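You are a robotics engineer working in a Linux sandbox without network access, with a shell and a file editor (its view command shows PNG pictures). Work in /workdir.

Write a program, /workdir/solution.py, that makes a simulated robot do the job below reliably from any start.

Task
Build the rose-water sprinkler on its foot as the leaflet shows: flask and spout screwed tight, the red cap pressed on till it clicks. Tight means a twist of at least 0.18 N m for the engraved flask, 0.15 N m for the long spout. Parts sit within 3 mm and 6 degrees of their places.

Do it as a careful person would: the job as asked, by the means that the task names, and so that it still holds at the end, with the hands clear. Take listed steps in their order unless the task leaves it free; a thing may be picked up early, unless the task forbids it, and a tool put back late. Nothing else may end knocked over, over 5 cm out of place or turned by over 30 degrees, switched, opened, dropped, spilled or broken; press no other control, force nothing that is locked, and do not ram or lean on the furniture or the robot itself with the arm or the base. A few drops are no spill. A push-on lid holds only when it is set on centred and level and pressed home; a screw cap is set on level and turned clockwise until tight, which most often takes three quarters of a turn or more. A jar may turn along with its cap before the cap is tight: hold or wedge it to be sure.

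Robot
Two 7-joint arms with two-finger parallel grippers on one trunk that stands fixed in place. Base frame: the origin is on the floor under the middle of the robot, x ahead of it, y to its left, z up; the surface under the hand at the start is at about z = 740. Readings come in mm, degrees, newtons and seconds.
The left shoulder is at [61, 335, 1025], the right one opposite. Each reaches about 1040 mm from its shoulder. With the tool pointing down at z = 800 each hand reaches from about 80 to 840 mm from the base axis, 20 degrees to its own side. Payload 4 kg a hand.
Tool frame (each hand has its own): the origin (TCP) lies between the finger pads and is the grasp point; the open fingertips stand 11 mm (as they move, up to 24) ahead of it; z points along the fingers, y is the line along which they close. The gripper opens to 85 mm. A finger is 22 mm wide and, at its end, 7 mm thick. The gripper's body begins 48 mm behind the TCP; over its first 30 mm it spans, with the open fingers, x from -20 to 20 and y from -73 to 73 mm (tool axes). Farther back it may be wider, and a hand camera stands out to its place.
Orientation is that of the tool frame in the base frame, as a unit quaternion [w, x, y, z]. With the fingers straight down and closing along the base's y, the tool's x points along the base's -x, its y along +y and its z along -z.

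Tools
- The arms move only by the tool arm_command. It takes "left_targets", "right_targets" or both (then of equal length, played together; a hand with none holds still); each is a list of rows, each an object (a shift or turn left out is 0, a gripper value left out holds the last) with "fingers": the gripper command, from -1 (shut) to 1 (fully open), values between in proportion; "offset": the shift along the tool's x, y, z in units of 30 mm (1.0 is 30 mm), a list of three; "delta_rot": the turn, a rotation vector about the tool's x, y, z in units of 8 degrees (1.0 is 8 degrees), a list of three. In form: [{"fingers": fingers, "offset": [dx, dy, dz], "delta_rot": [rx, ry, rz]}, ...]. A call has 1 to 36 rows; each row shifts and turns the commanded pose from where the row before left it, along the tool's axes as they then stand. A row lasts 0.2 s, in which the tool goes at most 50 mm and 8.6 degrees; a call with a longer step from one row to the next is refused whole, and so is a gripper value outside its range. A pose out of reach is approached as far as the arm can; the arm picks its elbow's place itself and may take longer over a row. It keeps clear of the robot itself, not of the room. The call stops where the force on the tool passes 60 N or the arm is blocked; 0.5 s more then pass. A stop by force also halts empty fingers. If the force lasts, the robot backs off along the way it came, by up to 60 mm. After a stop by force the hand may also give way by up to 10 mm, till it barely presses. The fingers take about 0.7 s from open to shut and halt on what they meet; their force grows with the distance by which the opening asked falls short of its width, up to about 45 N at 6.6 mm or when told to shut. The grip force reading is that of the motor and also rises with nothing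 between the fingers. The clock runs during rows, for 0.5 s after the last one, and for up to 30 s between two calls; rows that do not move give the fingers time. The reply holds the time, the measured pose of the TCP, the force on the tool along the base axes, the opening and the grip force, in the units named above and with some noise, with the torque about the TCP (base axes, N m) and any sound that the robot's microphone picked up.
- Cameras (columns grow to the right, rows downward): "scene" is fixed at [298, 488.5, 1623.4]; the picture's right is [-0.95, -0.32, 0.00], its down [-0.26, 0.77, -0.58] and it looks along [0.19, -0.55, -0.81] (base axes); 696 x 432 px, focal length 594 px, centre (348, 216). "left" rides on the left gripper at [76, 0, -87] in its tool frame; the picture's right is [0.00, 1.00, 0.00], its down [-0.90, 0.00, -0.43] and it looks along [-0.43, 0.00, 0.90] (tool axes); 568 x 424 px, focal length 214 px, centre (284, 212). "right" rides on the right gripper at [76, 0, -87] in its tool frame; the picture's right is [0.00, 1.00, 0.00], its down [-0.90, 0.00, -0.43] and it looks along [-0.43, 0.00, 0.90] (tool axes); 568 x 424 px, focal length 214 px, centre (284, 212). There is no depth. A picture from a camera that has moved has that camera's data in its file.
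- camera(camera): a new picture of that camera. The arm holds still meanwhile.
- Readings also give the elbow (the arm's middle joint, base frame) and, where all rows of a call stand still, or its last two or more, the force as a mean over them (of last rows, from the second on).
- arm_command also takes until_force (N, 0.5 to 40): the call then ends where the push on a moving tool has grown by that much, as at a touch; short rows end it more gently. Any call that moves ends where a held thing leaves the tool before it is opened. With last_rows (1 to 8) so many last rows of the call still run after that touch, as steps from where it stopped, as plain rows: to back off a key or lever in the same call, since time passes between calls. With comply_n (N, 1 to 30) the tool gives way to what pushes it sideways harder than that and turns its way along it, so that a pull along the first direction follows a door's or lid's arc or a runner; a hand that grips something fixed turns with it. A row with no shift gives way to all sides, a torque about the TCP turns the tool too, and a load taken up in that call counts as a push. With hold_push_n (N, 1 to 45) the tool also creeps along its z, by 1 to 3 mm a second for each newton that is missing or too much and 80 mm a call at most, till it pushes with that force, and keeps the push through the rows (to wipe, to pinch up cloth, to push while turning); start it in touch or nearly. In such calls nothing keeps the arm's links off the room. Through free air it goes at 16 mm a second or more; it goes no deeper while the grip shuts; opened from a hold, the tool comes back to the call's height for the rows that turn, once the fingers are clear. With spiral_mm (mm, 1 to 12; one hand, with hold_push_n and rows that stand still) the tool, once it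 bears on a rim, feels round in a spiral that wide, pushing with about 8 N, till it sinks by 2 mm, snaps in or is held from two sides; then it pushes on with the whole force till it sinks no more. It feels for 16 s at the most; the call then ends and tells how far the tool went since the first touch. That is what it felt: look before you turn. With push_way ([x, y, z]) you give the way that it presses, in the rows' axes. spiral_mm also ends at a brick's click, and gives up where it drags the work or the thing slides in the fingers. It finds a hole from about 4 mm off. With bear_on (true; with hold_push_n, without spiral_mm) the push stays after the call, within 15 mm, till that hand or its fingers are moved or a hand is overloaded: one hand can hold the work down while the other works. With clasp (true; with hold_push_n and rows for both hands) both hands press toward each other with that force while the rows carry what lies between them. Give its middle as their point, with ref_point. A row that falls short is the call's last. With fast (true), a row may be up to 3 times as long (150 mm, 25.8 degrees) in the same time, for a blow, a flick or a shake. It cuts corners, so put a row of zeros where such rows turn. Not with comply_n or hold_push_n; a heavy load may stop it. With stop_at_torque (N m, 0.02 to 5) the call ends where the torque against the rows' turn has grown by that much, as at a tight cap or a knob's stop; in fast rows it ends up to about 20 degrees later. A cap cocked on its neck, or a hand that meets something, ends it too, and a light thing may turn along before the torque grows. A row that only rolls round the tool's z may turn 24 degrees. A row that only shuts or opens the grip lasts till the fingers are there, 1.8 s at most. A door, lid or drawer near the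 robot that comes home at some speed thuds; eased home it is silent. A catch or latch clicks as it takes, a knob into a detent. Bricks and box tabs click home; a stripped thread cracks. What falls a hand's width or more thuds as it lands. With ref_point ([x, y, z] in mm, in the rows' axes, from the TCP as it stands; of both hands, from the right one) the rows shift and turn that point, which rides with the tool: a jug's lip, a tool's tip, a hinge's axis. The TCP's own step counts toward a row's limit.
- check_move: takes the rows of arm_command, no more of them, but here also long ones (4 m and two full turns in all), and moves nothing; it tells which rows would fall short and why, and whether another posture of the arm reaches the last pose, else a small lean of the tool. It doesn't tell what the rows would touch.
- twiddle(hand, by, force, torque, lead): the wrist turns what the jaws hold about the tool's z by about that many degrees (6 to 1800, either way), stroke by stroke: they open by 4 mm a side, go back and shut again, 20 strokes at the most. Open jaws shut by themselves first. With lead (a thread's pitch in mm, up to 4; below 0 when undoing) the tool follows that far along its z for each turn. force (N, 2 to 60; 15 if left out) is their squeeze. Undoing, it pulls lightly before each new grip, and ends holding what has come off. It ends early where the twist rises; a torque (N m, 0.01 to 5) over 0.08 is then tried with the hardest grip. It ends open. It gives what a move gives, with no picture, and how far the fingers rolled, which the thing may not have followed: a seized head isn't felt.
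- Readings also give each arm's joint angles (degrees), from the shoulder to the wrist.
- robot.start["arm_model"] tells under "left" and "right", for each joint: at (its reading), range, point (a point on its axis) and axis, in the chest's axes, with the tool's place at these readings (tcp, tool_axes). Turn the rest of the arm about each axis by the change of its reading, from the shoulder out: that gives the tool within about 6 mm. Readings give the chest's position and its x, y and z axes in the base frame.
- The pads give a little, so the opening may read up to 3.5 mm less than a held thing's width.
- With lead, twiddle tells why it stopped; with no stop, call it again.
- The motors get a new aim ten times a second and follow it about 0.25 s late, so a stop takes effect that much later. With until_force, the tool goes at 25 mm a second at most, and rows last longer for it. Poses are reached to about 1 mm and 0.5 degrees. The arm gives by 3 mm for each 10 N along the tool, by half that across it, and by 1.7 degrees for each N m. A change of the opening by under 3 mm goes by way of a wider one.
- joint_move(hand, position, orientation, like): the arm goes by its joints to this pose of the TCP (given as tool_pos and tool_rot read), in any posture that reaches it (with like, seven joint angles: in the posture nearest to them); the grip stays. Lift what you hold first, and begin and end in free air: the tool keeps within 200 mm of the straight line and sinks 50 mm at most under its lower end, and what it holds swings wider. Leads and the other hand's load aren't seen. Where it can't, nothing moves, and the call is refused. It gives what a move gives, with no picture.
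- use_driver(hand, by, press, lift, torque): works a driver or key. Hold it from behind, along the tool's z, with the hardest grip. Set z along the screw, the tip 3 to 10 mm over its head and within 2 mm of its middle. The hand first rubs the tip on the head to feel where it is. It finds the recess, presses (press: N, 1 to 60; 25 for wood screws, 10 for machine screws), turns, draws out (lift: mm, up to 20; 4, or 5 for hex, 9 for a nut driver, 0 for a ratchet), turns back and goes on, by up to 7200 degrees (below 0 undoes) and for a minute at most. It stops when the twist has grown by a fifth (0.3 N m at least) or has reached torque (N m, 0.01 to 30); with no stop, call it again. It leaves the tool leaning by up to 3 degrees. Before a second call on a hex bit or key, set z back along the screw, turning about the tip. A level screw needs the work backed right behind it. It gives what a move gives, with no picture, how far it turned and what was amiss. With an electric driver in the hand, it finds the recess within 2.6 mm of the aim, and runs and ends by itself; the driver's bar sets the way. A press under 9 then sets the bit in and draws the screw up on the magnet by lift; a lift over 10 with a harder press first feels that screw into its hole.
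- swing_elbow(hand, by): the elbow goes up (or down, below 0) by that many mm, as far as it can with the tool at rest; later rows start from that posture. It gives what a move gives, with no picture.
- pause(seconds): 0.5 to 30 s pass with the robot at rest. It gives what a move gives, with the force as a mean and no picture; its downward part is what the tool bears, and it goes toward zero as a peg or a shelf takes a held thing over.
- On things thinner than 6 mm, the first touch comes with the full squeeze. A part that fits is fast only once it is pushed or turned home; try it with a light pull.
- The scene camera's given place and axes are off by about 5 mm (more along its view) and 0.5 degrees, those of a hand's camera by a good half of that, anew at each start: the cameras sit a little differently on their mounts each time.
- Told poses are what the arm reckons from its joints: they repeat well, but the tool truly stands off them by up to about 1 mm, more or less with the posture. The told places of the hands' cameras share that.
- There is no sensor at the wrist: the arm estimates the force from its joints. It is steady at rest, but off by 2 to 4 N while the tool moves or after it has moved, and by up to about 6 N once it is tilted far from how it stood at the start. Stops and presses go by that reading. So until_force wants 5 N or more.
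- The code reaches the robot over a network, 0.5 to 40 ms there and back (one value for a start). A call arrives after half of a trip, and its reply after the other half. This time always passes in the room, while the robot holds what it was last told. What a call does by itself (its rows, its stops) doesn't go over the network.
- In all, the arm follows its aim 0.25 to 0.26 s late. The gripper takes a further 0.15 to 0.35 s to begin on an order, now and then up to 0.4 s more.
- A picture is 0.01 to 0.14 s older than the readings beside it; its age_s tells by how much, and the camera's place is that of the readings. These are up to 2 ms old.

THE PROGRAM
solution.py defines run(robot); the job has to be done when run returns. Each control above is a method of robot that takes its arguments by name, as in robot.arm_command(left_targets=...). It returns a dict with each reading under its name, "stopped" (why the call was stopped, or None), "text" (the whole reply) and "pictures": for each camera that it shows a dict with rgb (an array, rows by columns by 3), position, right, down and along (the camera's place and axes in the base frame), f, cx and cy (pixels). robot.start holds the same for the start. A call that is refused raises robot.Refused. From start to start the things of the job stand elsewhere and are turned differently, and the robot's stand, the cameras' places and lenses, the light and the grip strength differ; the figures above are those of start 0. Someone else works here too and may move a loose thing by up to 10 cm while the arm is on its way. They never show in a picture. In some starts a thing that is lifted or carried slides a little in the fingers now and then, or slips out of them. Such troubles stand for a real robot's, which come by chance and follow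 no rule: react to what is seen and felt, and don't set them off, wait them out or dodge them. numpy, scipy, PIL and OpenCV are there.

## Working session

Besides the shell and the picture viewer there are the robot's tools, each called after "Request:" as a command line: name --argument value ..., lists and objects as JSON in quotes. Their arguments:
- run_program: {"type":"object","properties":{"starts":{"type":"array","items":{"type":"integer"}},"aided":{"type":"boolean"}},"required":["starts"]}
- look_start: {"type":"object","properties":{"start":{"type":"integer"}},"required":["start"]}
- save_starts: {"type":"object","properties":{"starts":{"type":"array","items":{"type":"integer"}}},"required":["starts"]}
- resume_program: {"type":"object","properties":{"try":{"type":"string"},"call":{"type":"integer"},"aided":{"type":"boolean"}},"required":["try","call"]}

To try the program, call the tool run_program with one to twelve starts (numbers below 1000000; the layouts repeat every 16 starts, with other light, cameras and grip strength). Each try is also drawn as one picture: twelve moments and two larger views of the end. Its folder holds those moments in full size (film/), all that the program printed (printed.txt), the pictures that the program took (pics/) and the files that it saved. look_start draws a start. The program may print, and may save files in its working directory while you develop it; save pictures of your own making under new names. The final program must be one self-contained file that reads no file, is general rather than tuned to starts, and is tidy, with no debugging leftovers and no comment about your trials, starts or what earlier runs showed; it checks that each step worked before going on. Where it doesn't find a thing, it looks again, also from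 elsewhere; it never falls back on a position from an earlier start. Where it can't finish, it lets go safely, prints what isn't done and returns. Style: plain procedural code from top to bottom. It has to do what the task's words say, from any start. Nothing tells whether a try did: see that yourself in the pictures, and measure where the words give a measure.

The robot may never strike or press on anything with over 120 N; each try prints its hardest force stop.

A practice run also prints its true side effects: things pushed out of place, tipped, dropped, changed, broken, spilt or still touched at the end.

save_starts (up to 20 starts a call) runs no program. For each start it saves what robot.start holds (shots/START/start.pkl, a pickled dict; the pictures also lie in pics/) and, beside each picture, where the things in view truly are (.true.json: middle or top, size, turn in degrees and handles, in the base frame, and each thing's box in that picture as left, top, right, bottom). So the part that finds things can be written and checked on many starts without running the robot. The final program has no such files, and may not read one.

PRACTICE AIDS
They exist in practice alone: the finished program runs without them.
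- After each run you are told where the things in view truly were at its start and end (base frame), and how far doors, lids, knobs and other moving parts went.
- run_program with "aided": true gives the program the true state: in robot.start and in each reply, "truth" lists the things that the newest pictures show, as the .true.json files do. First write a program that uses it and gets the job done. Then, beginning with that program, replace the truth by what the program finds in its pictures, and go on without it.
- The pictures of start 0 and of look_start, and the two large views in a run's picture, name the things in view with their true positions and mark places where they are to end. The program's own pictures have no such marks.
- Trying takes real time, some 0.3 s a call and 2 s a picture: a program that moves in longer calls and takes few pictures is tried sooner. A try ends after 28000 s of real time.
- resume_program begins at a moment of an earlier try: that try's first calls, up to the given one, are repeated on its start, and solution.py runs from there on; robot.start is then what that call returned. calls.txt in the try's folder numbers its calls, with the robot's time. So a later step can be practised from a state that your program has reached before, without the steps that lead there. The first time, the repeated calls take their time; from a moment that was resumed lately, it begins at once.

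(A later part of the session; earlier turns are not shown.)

View /workdir/m36_g0.png

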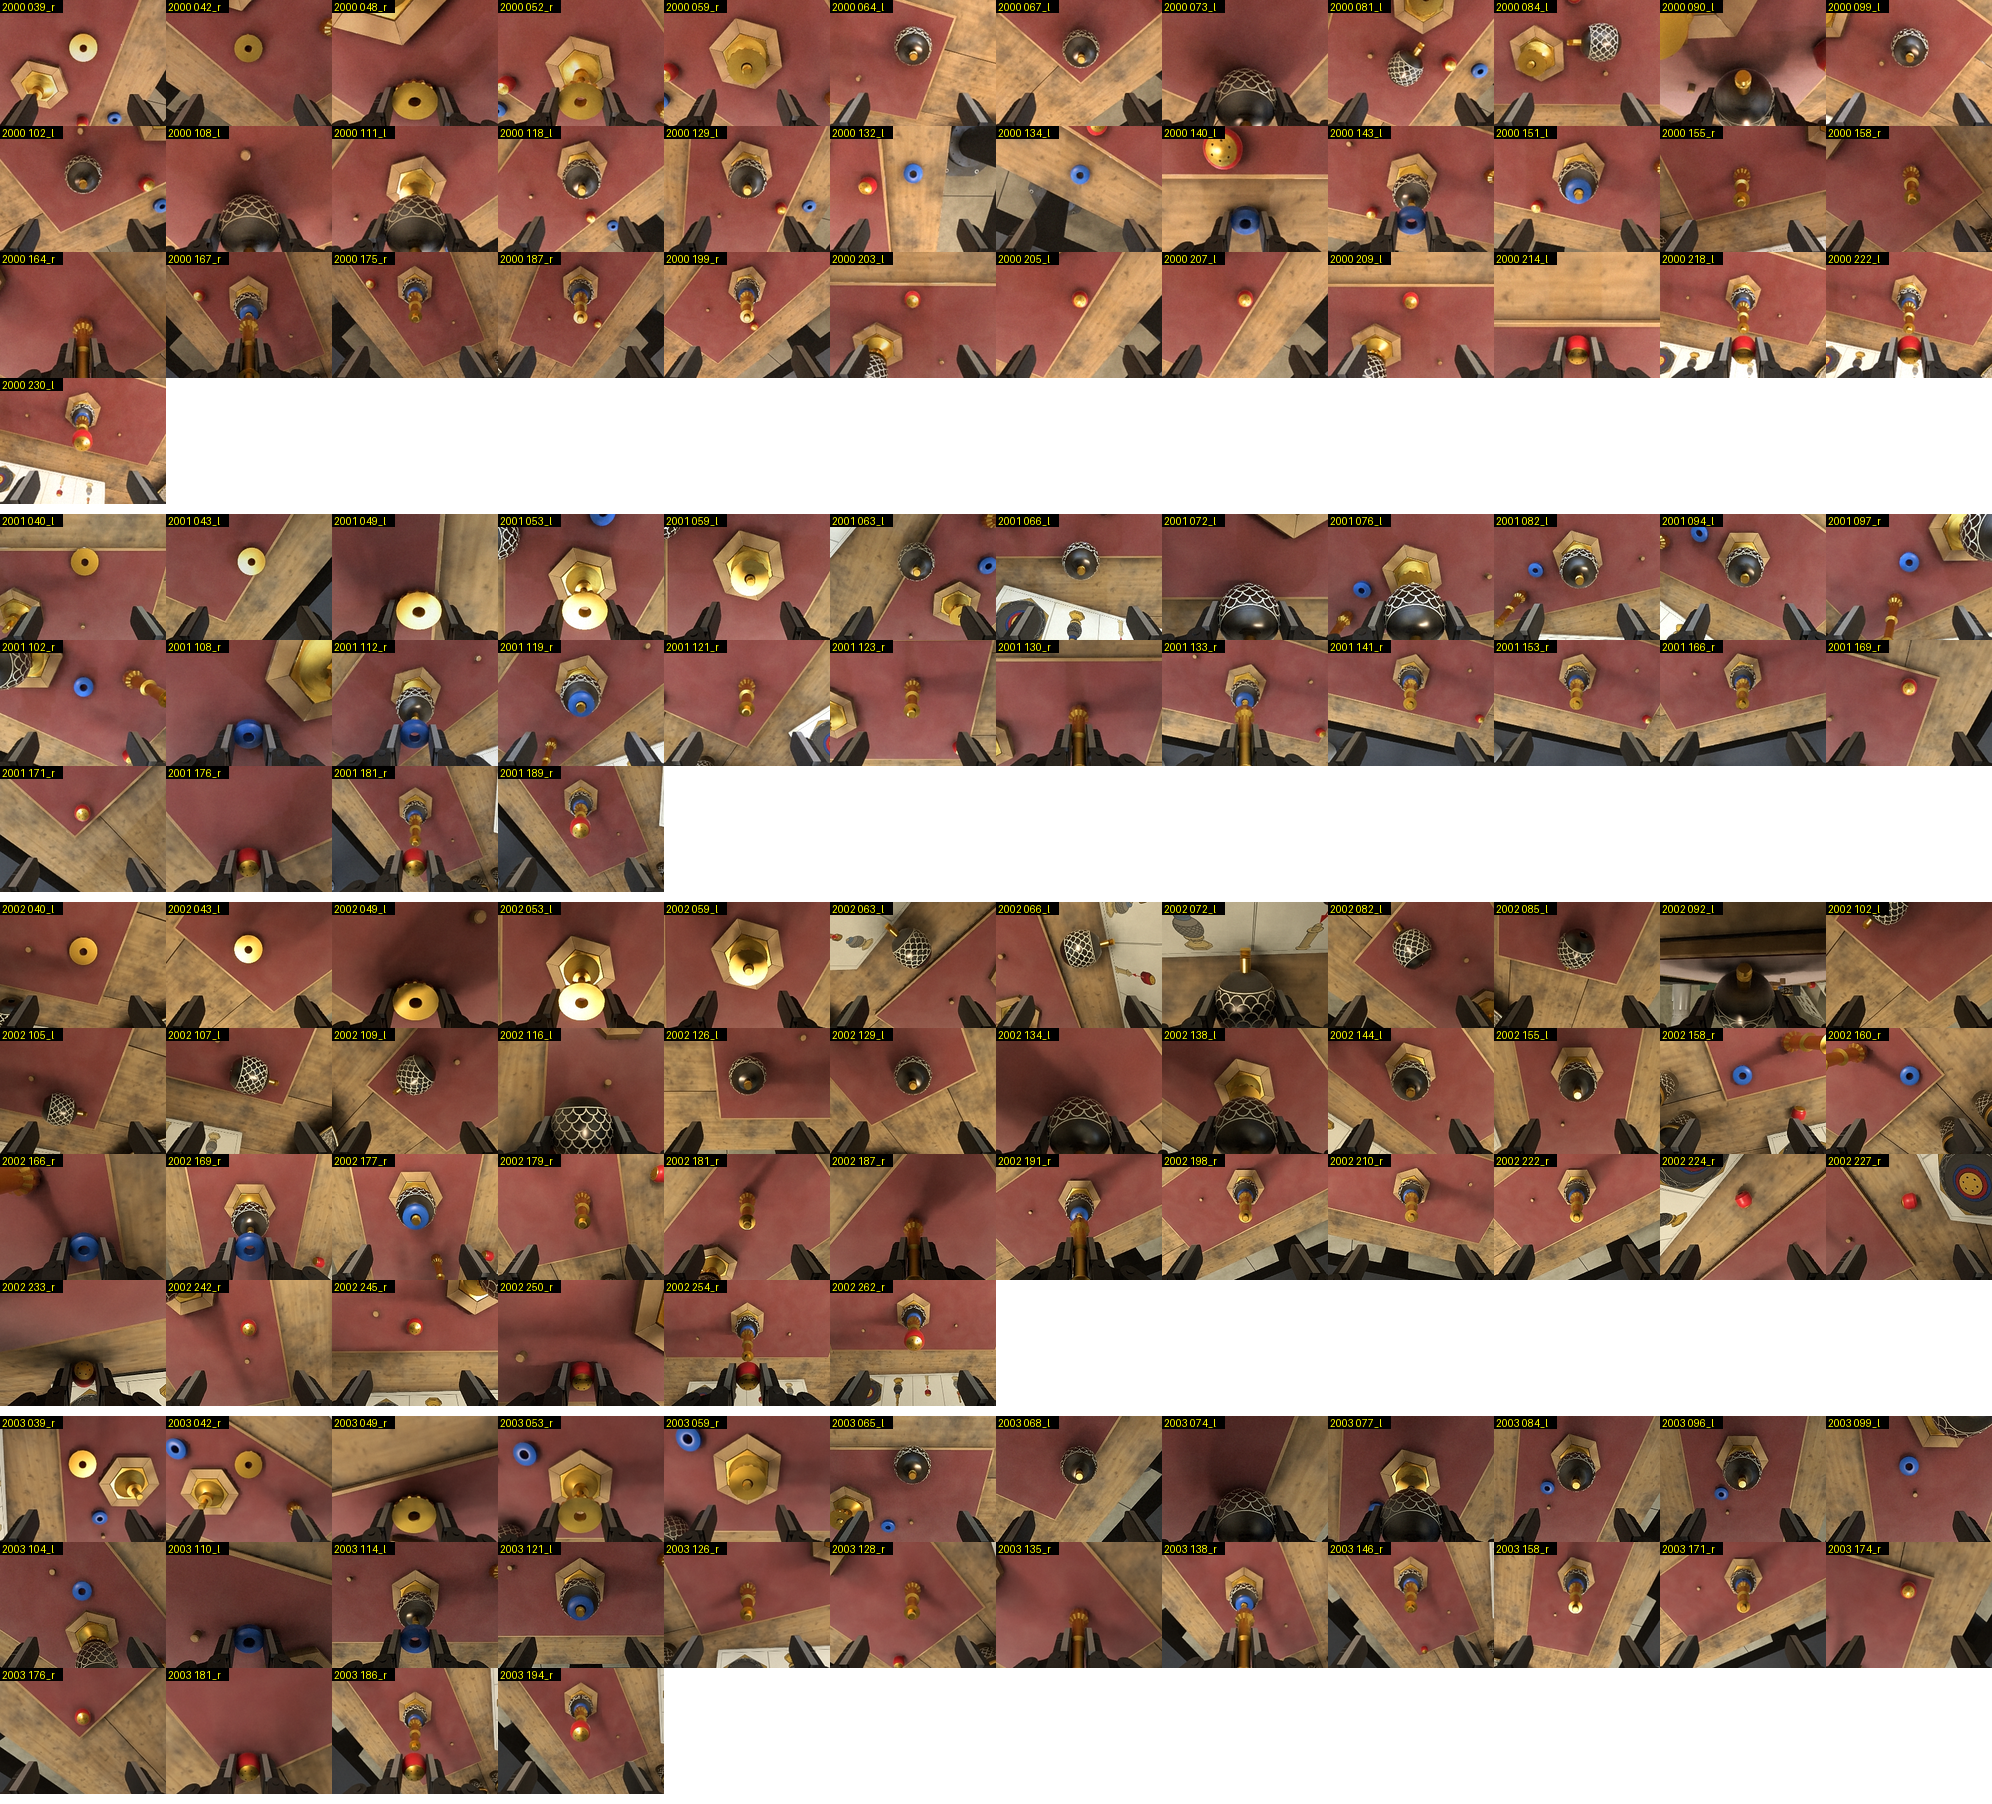

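View /workdir/m36_g1.png

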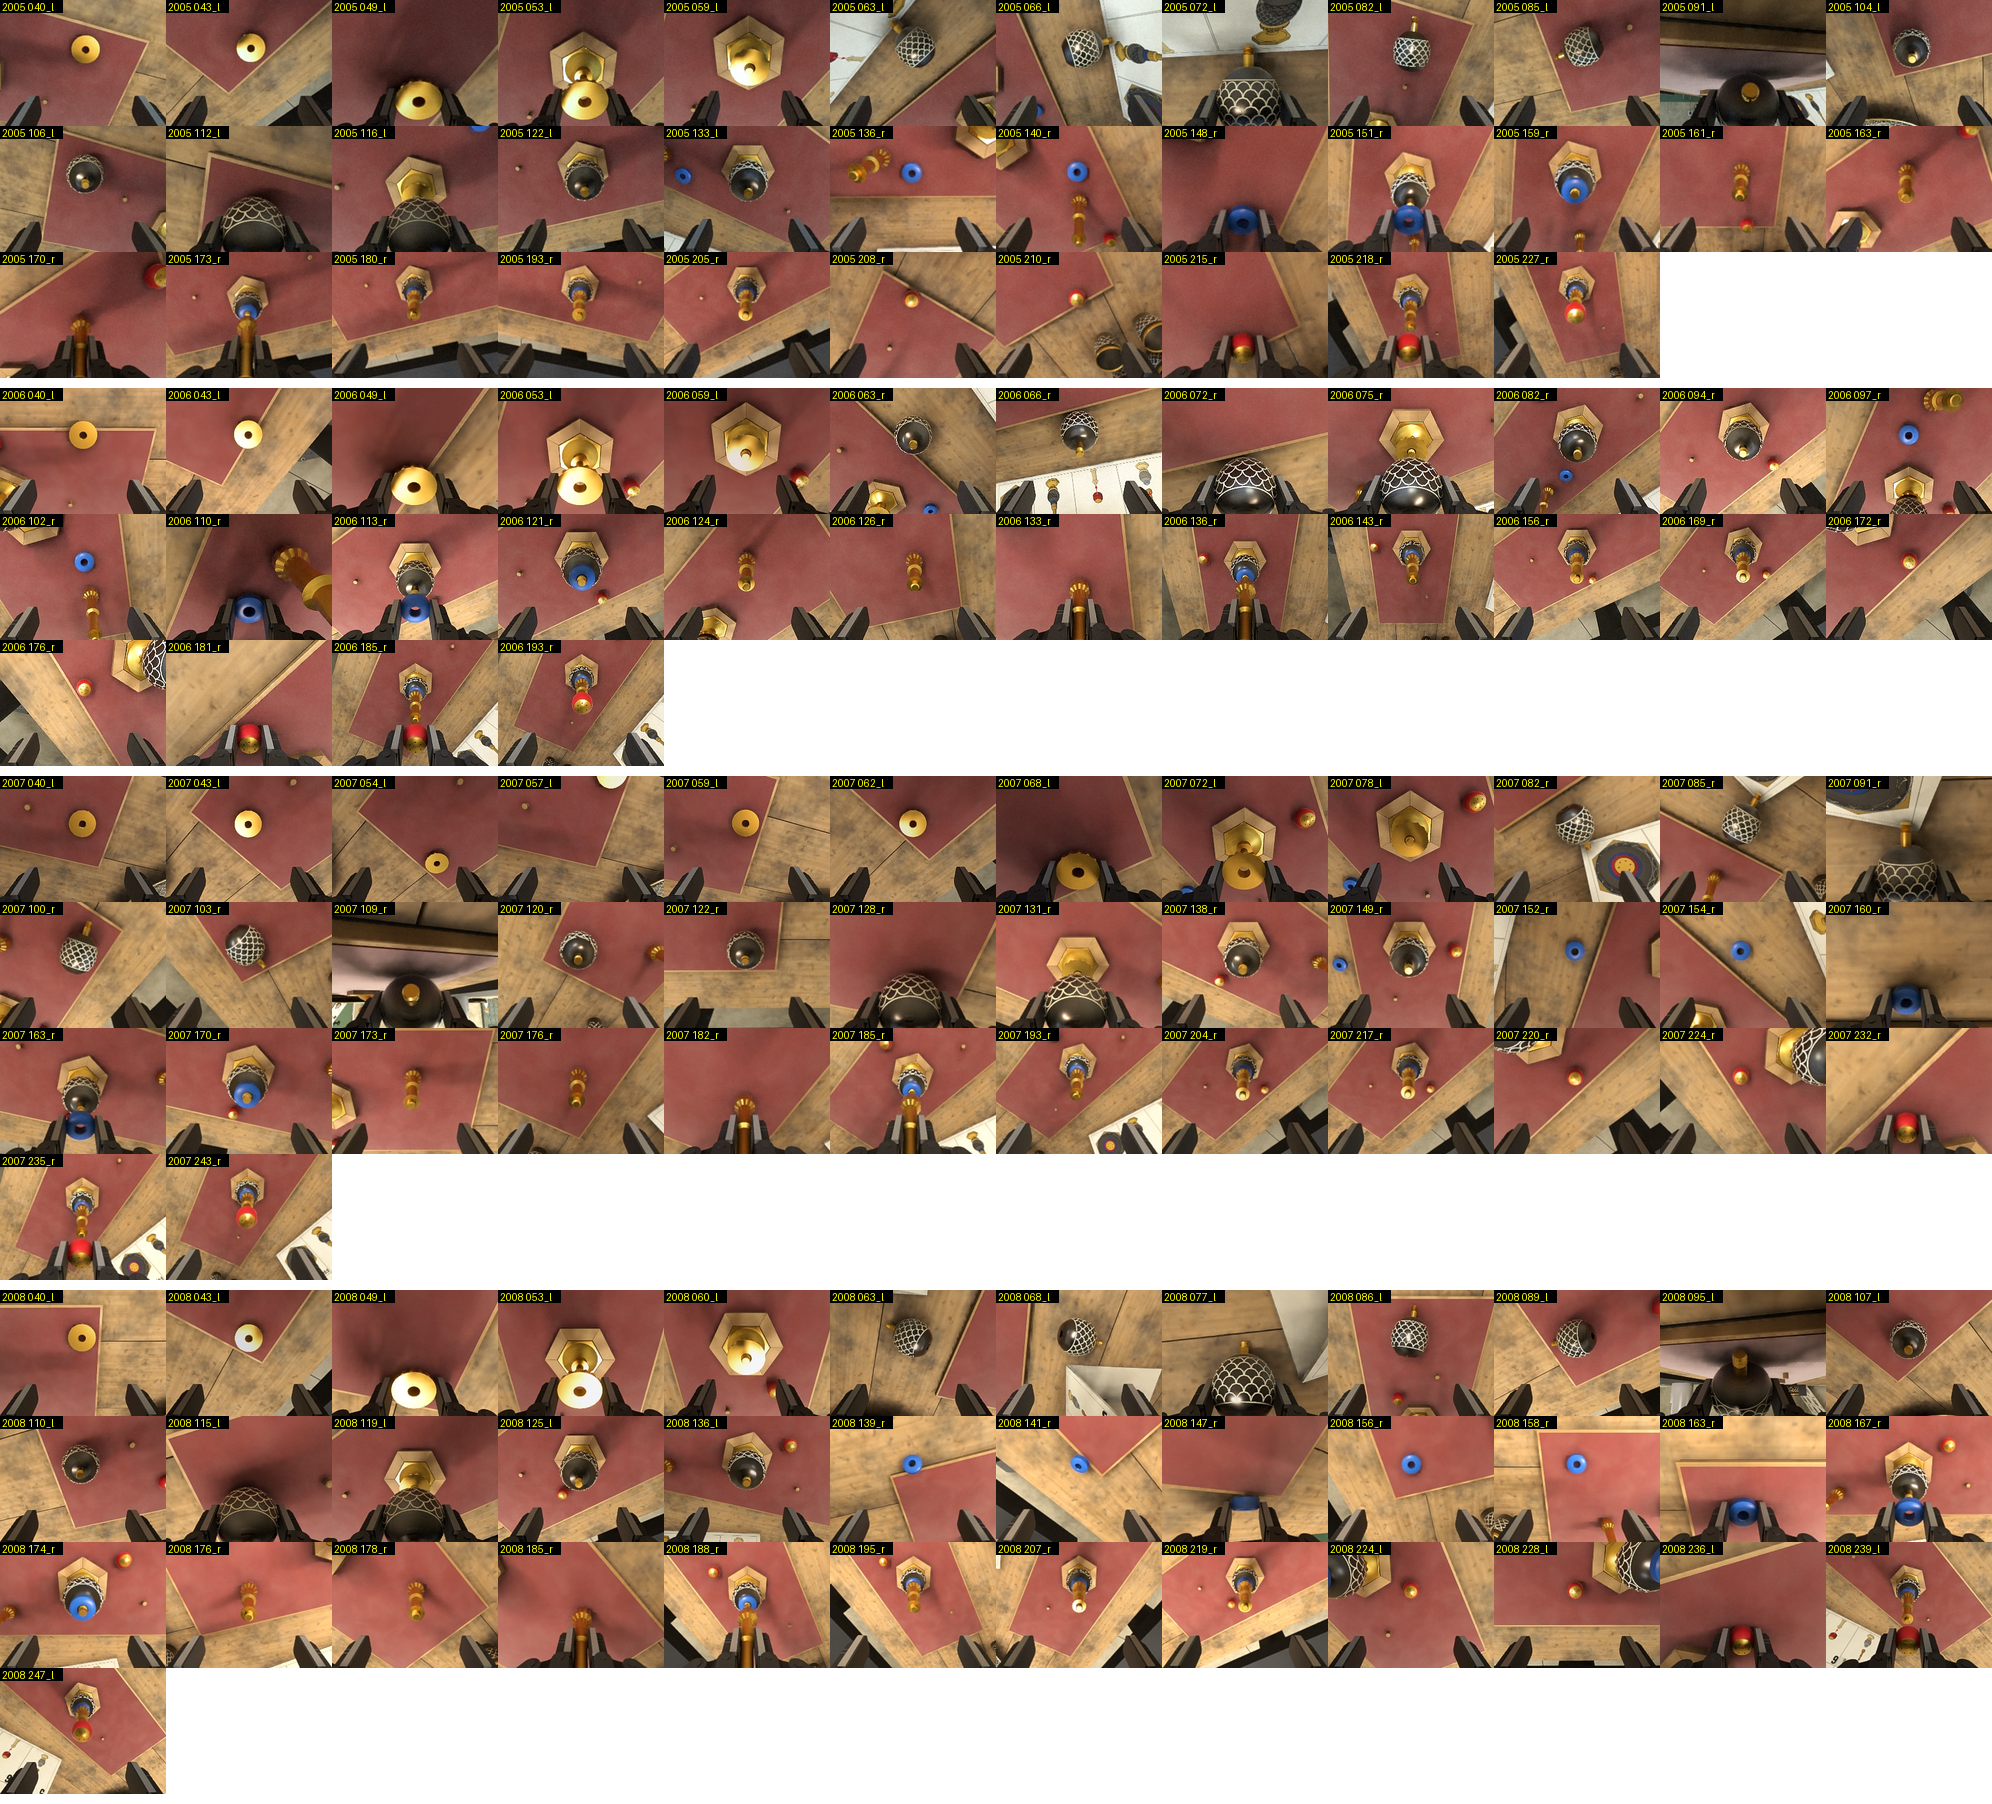

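View /workdir/m36_g2.png

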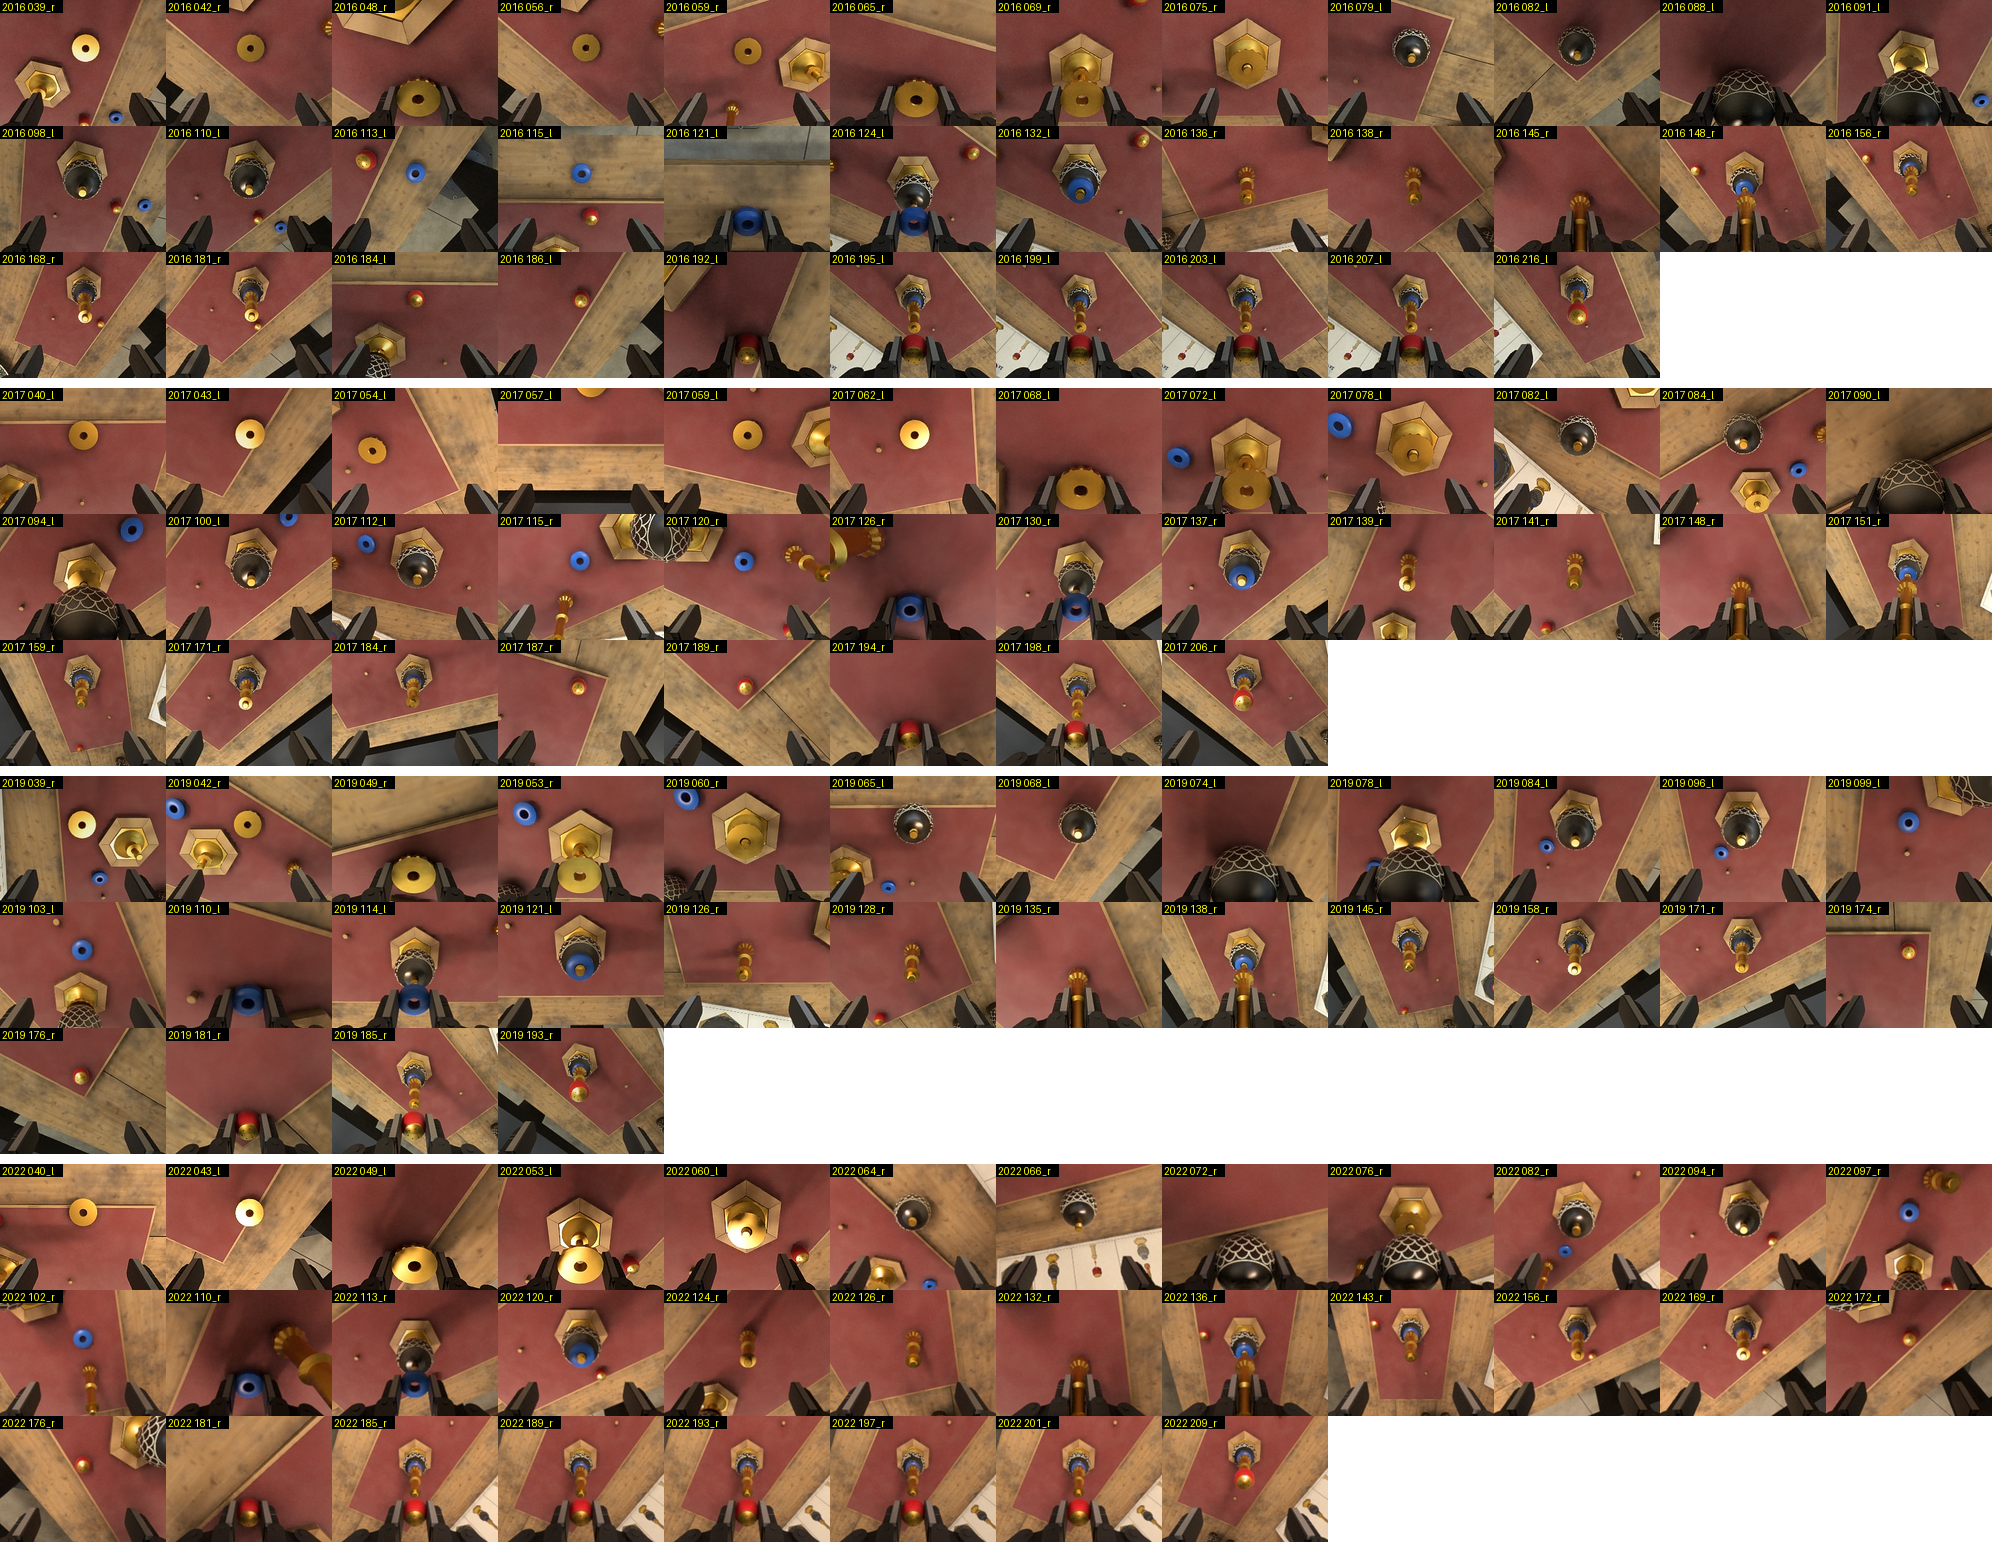

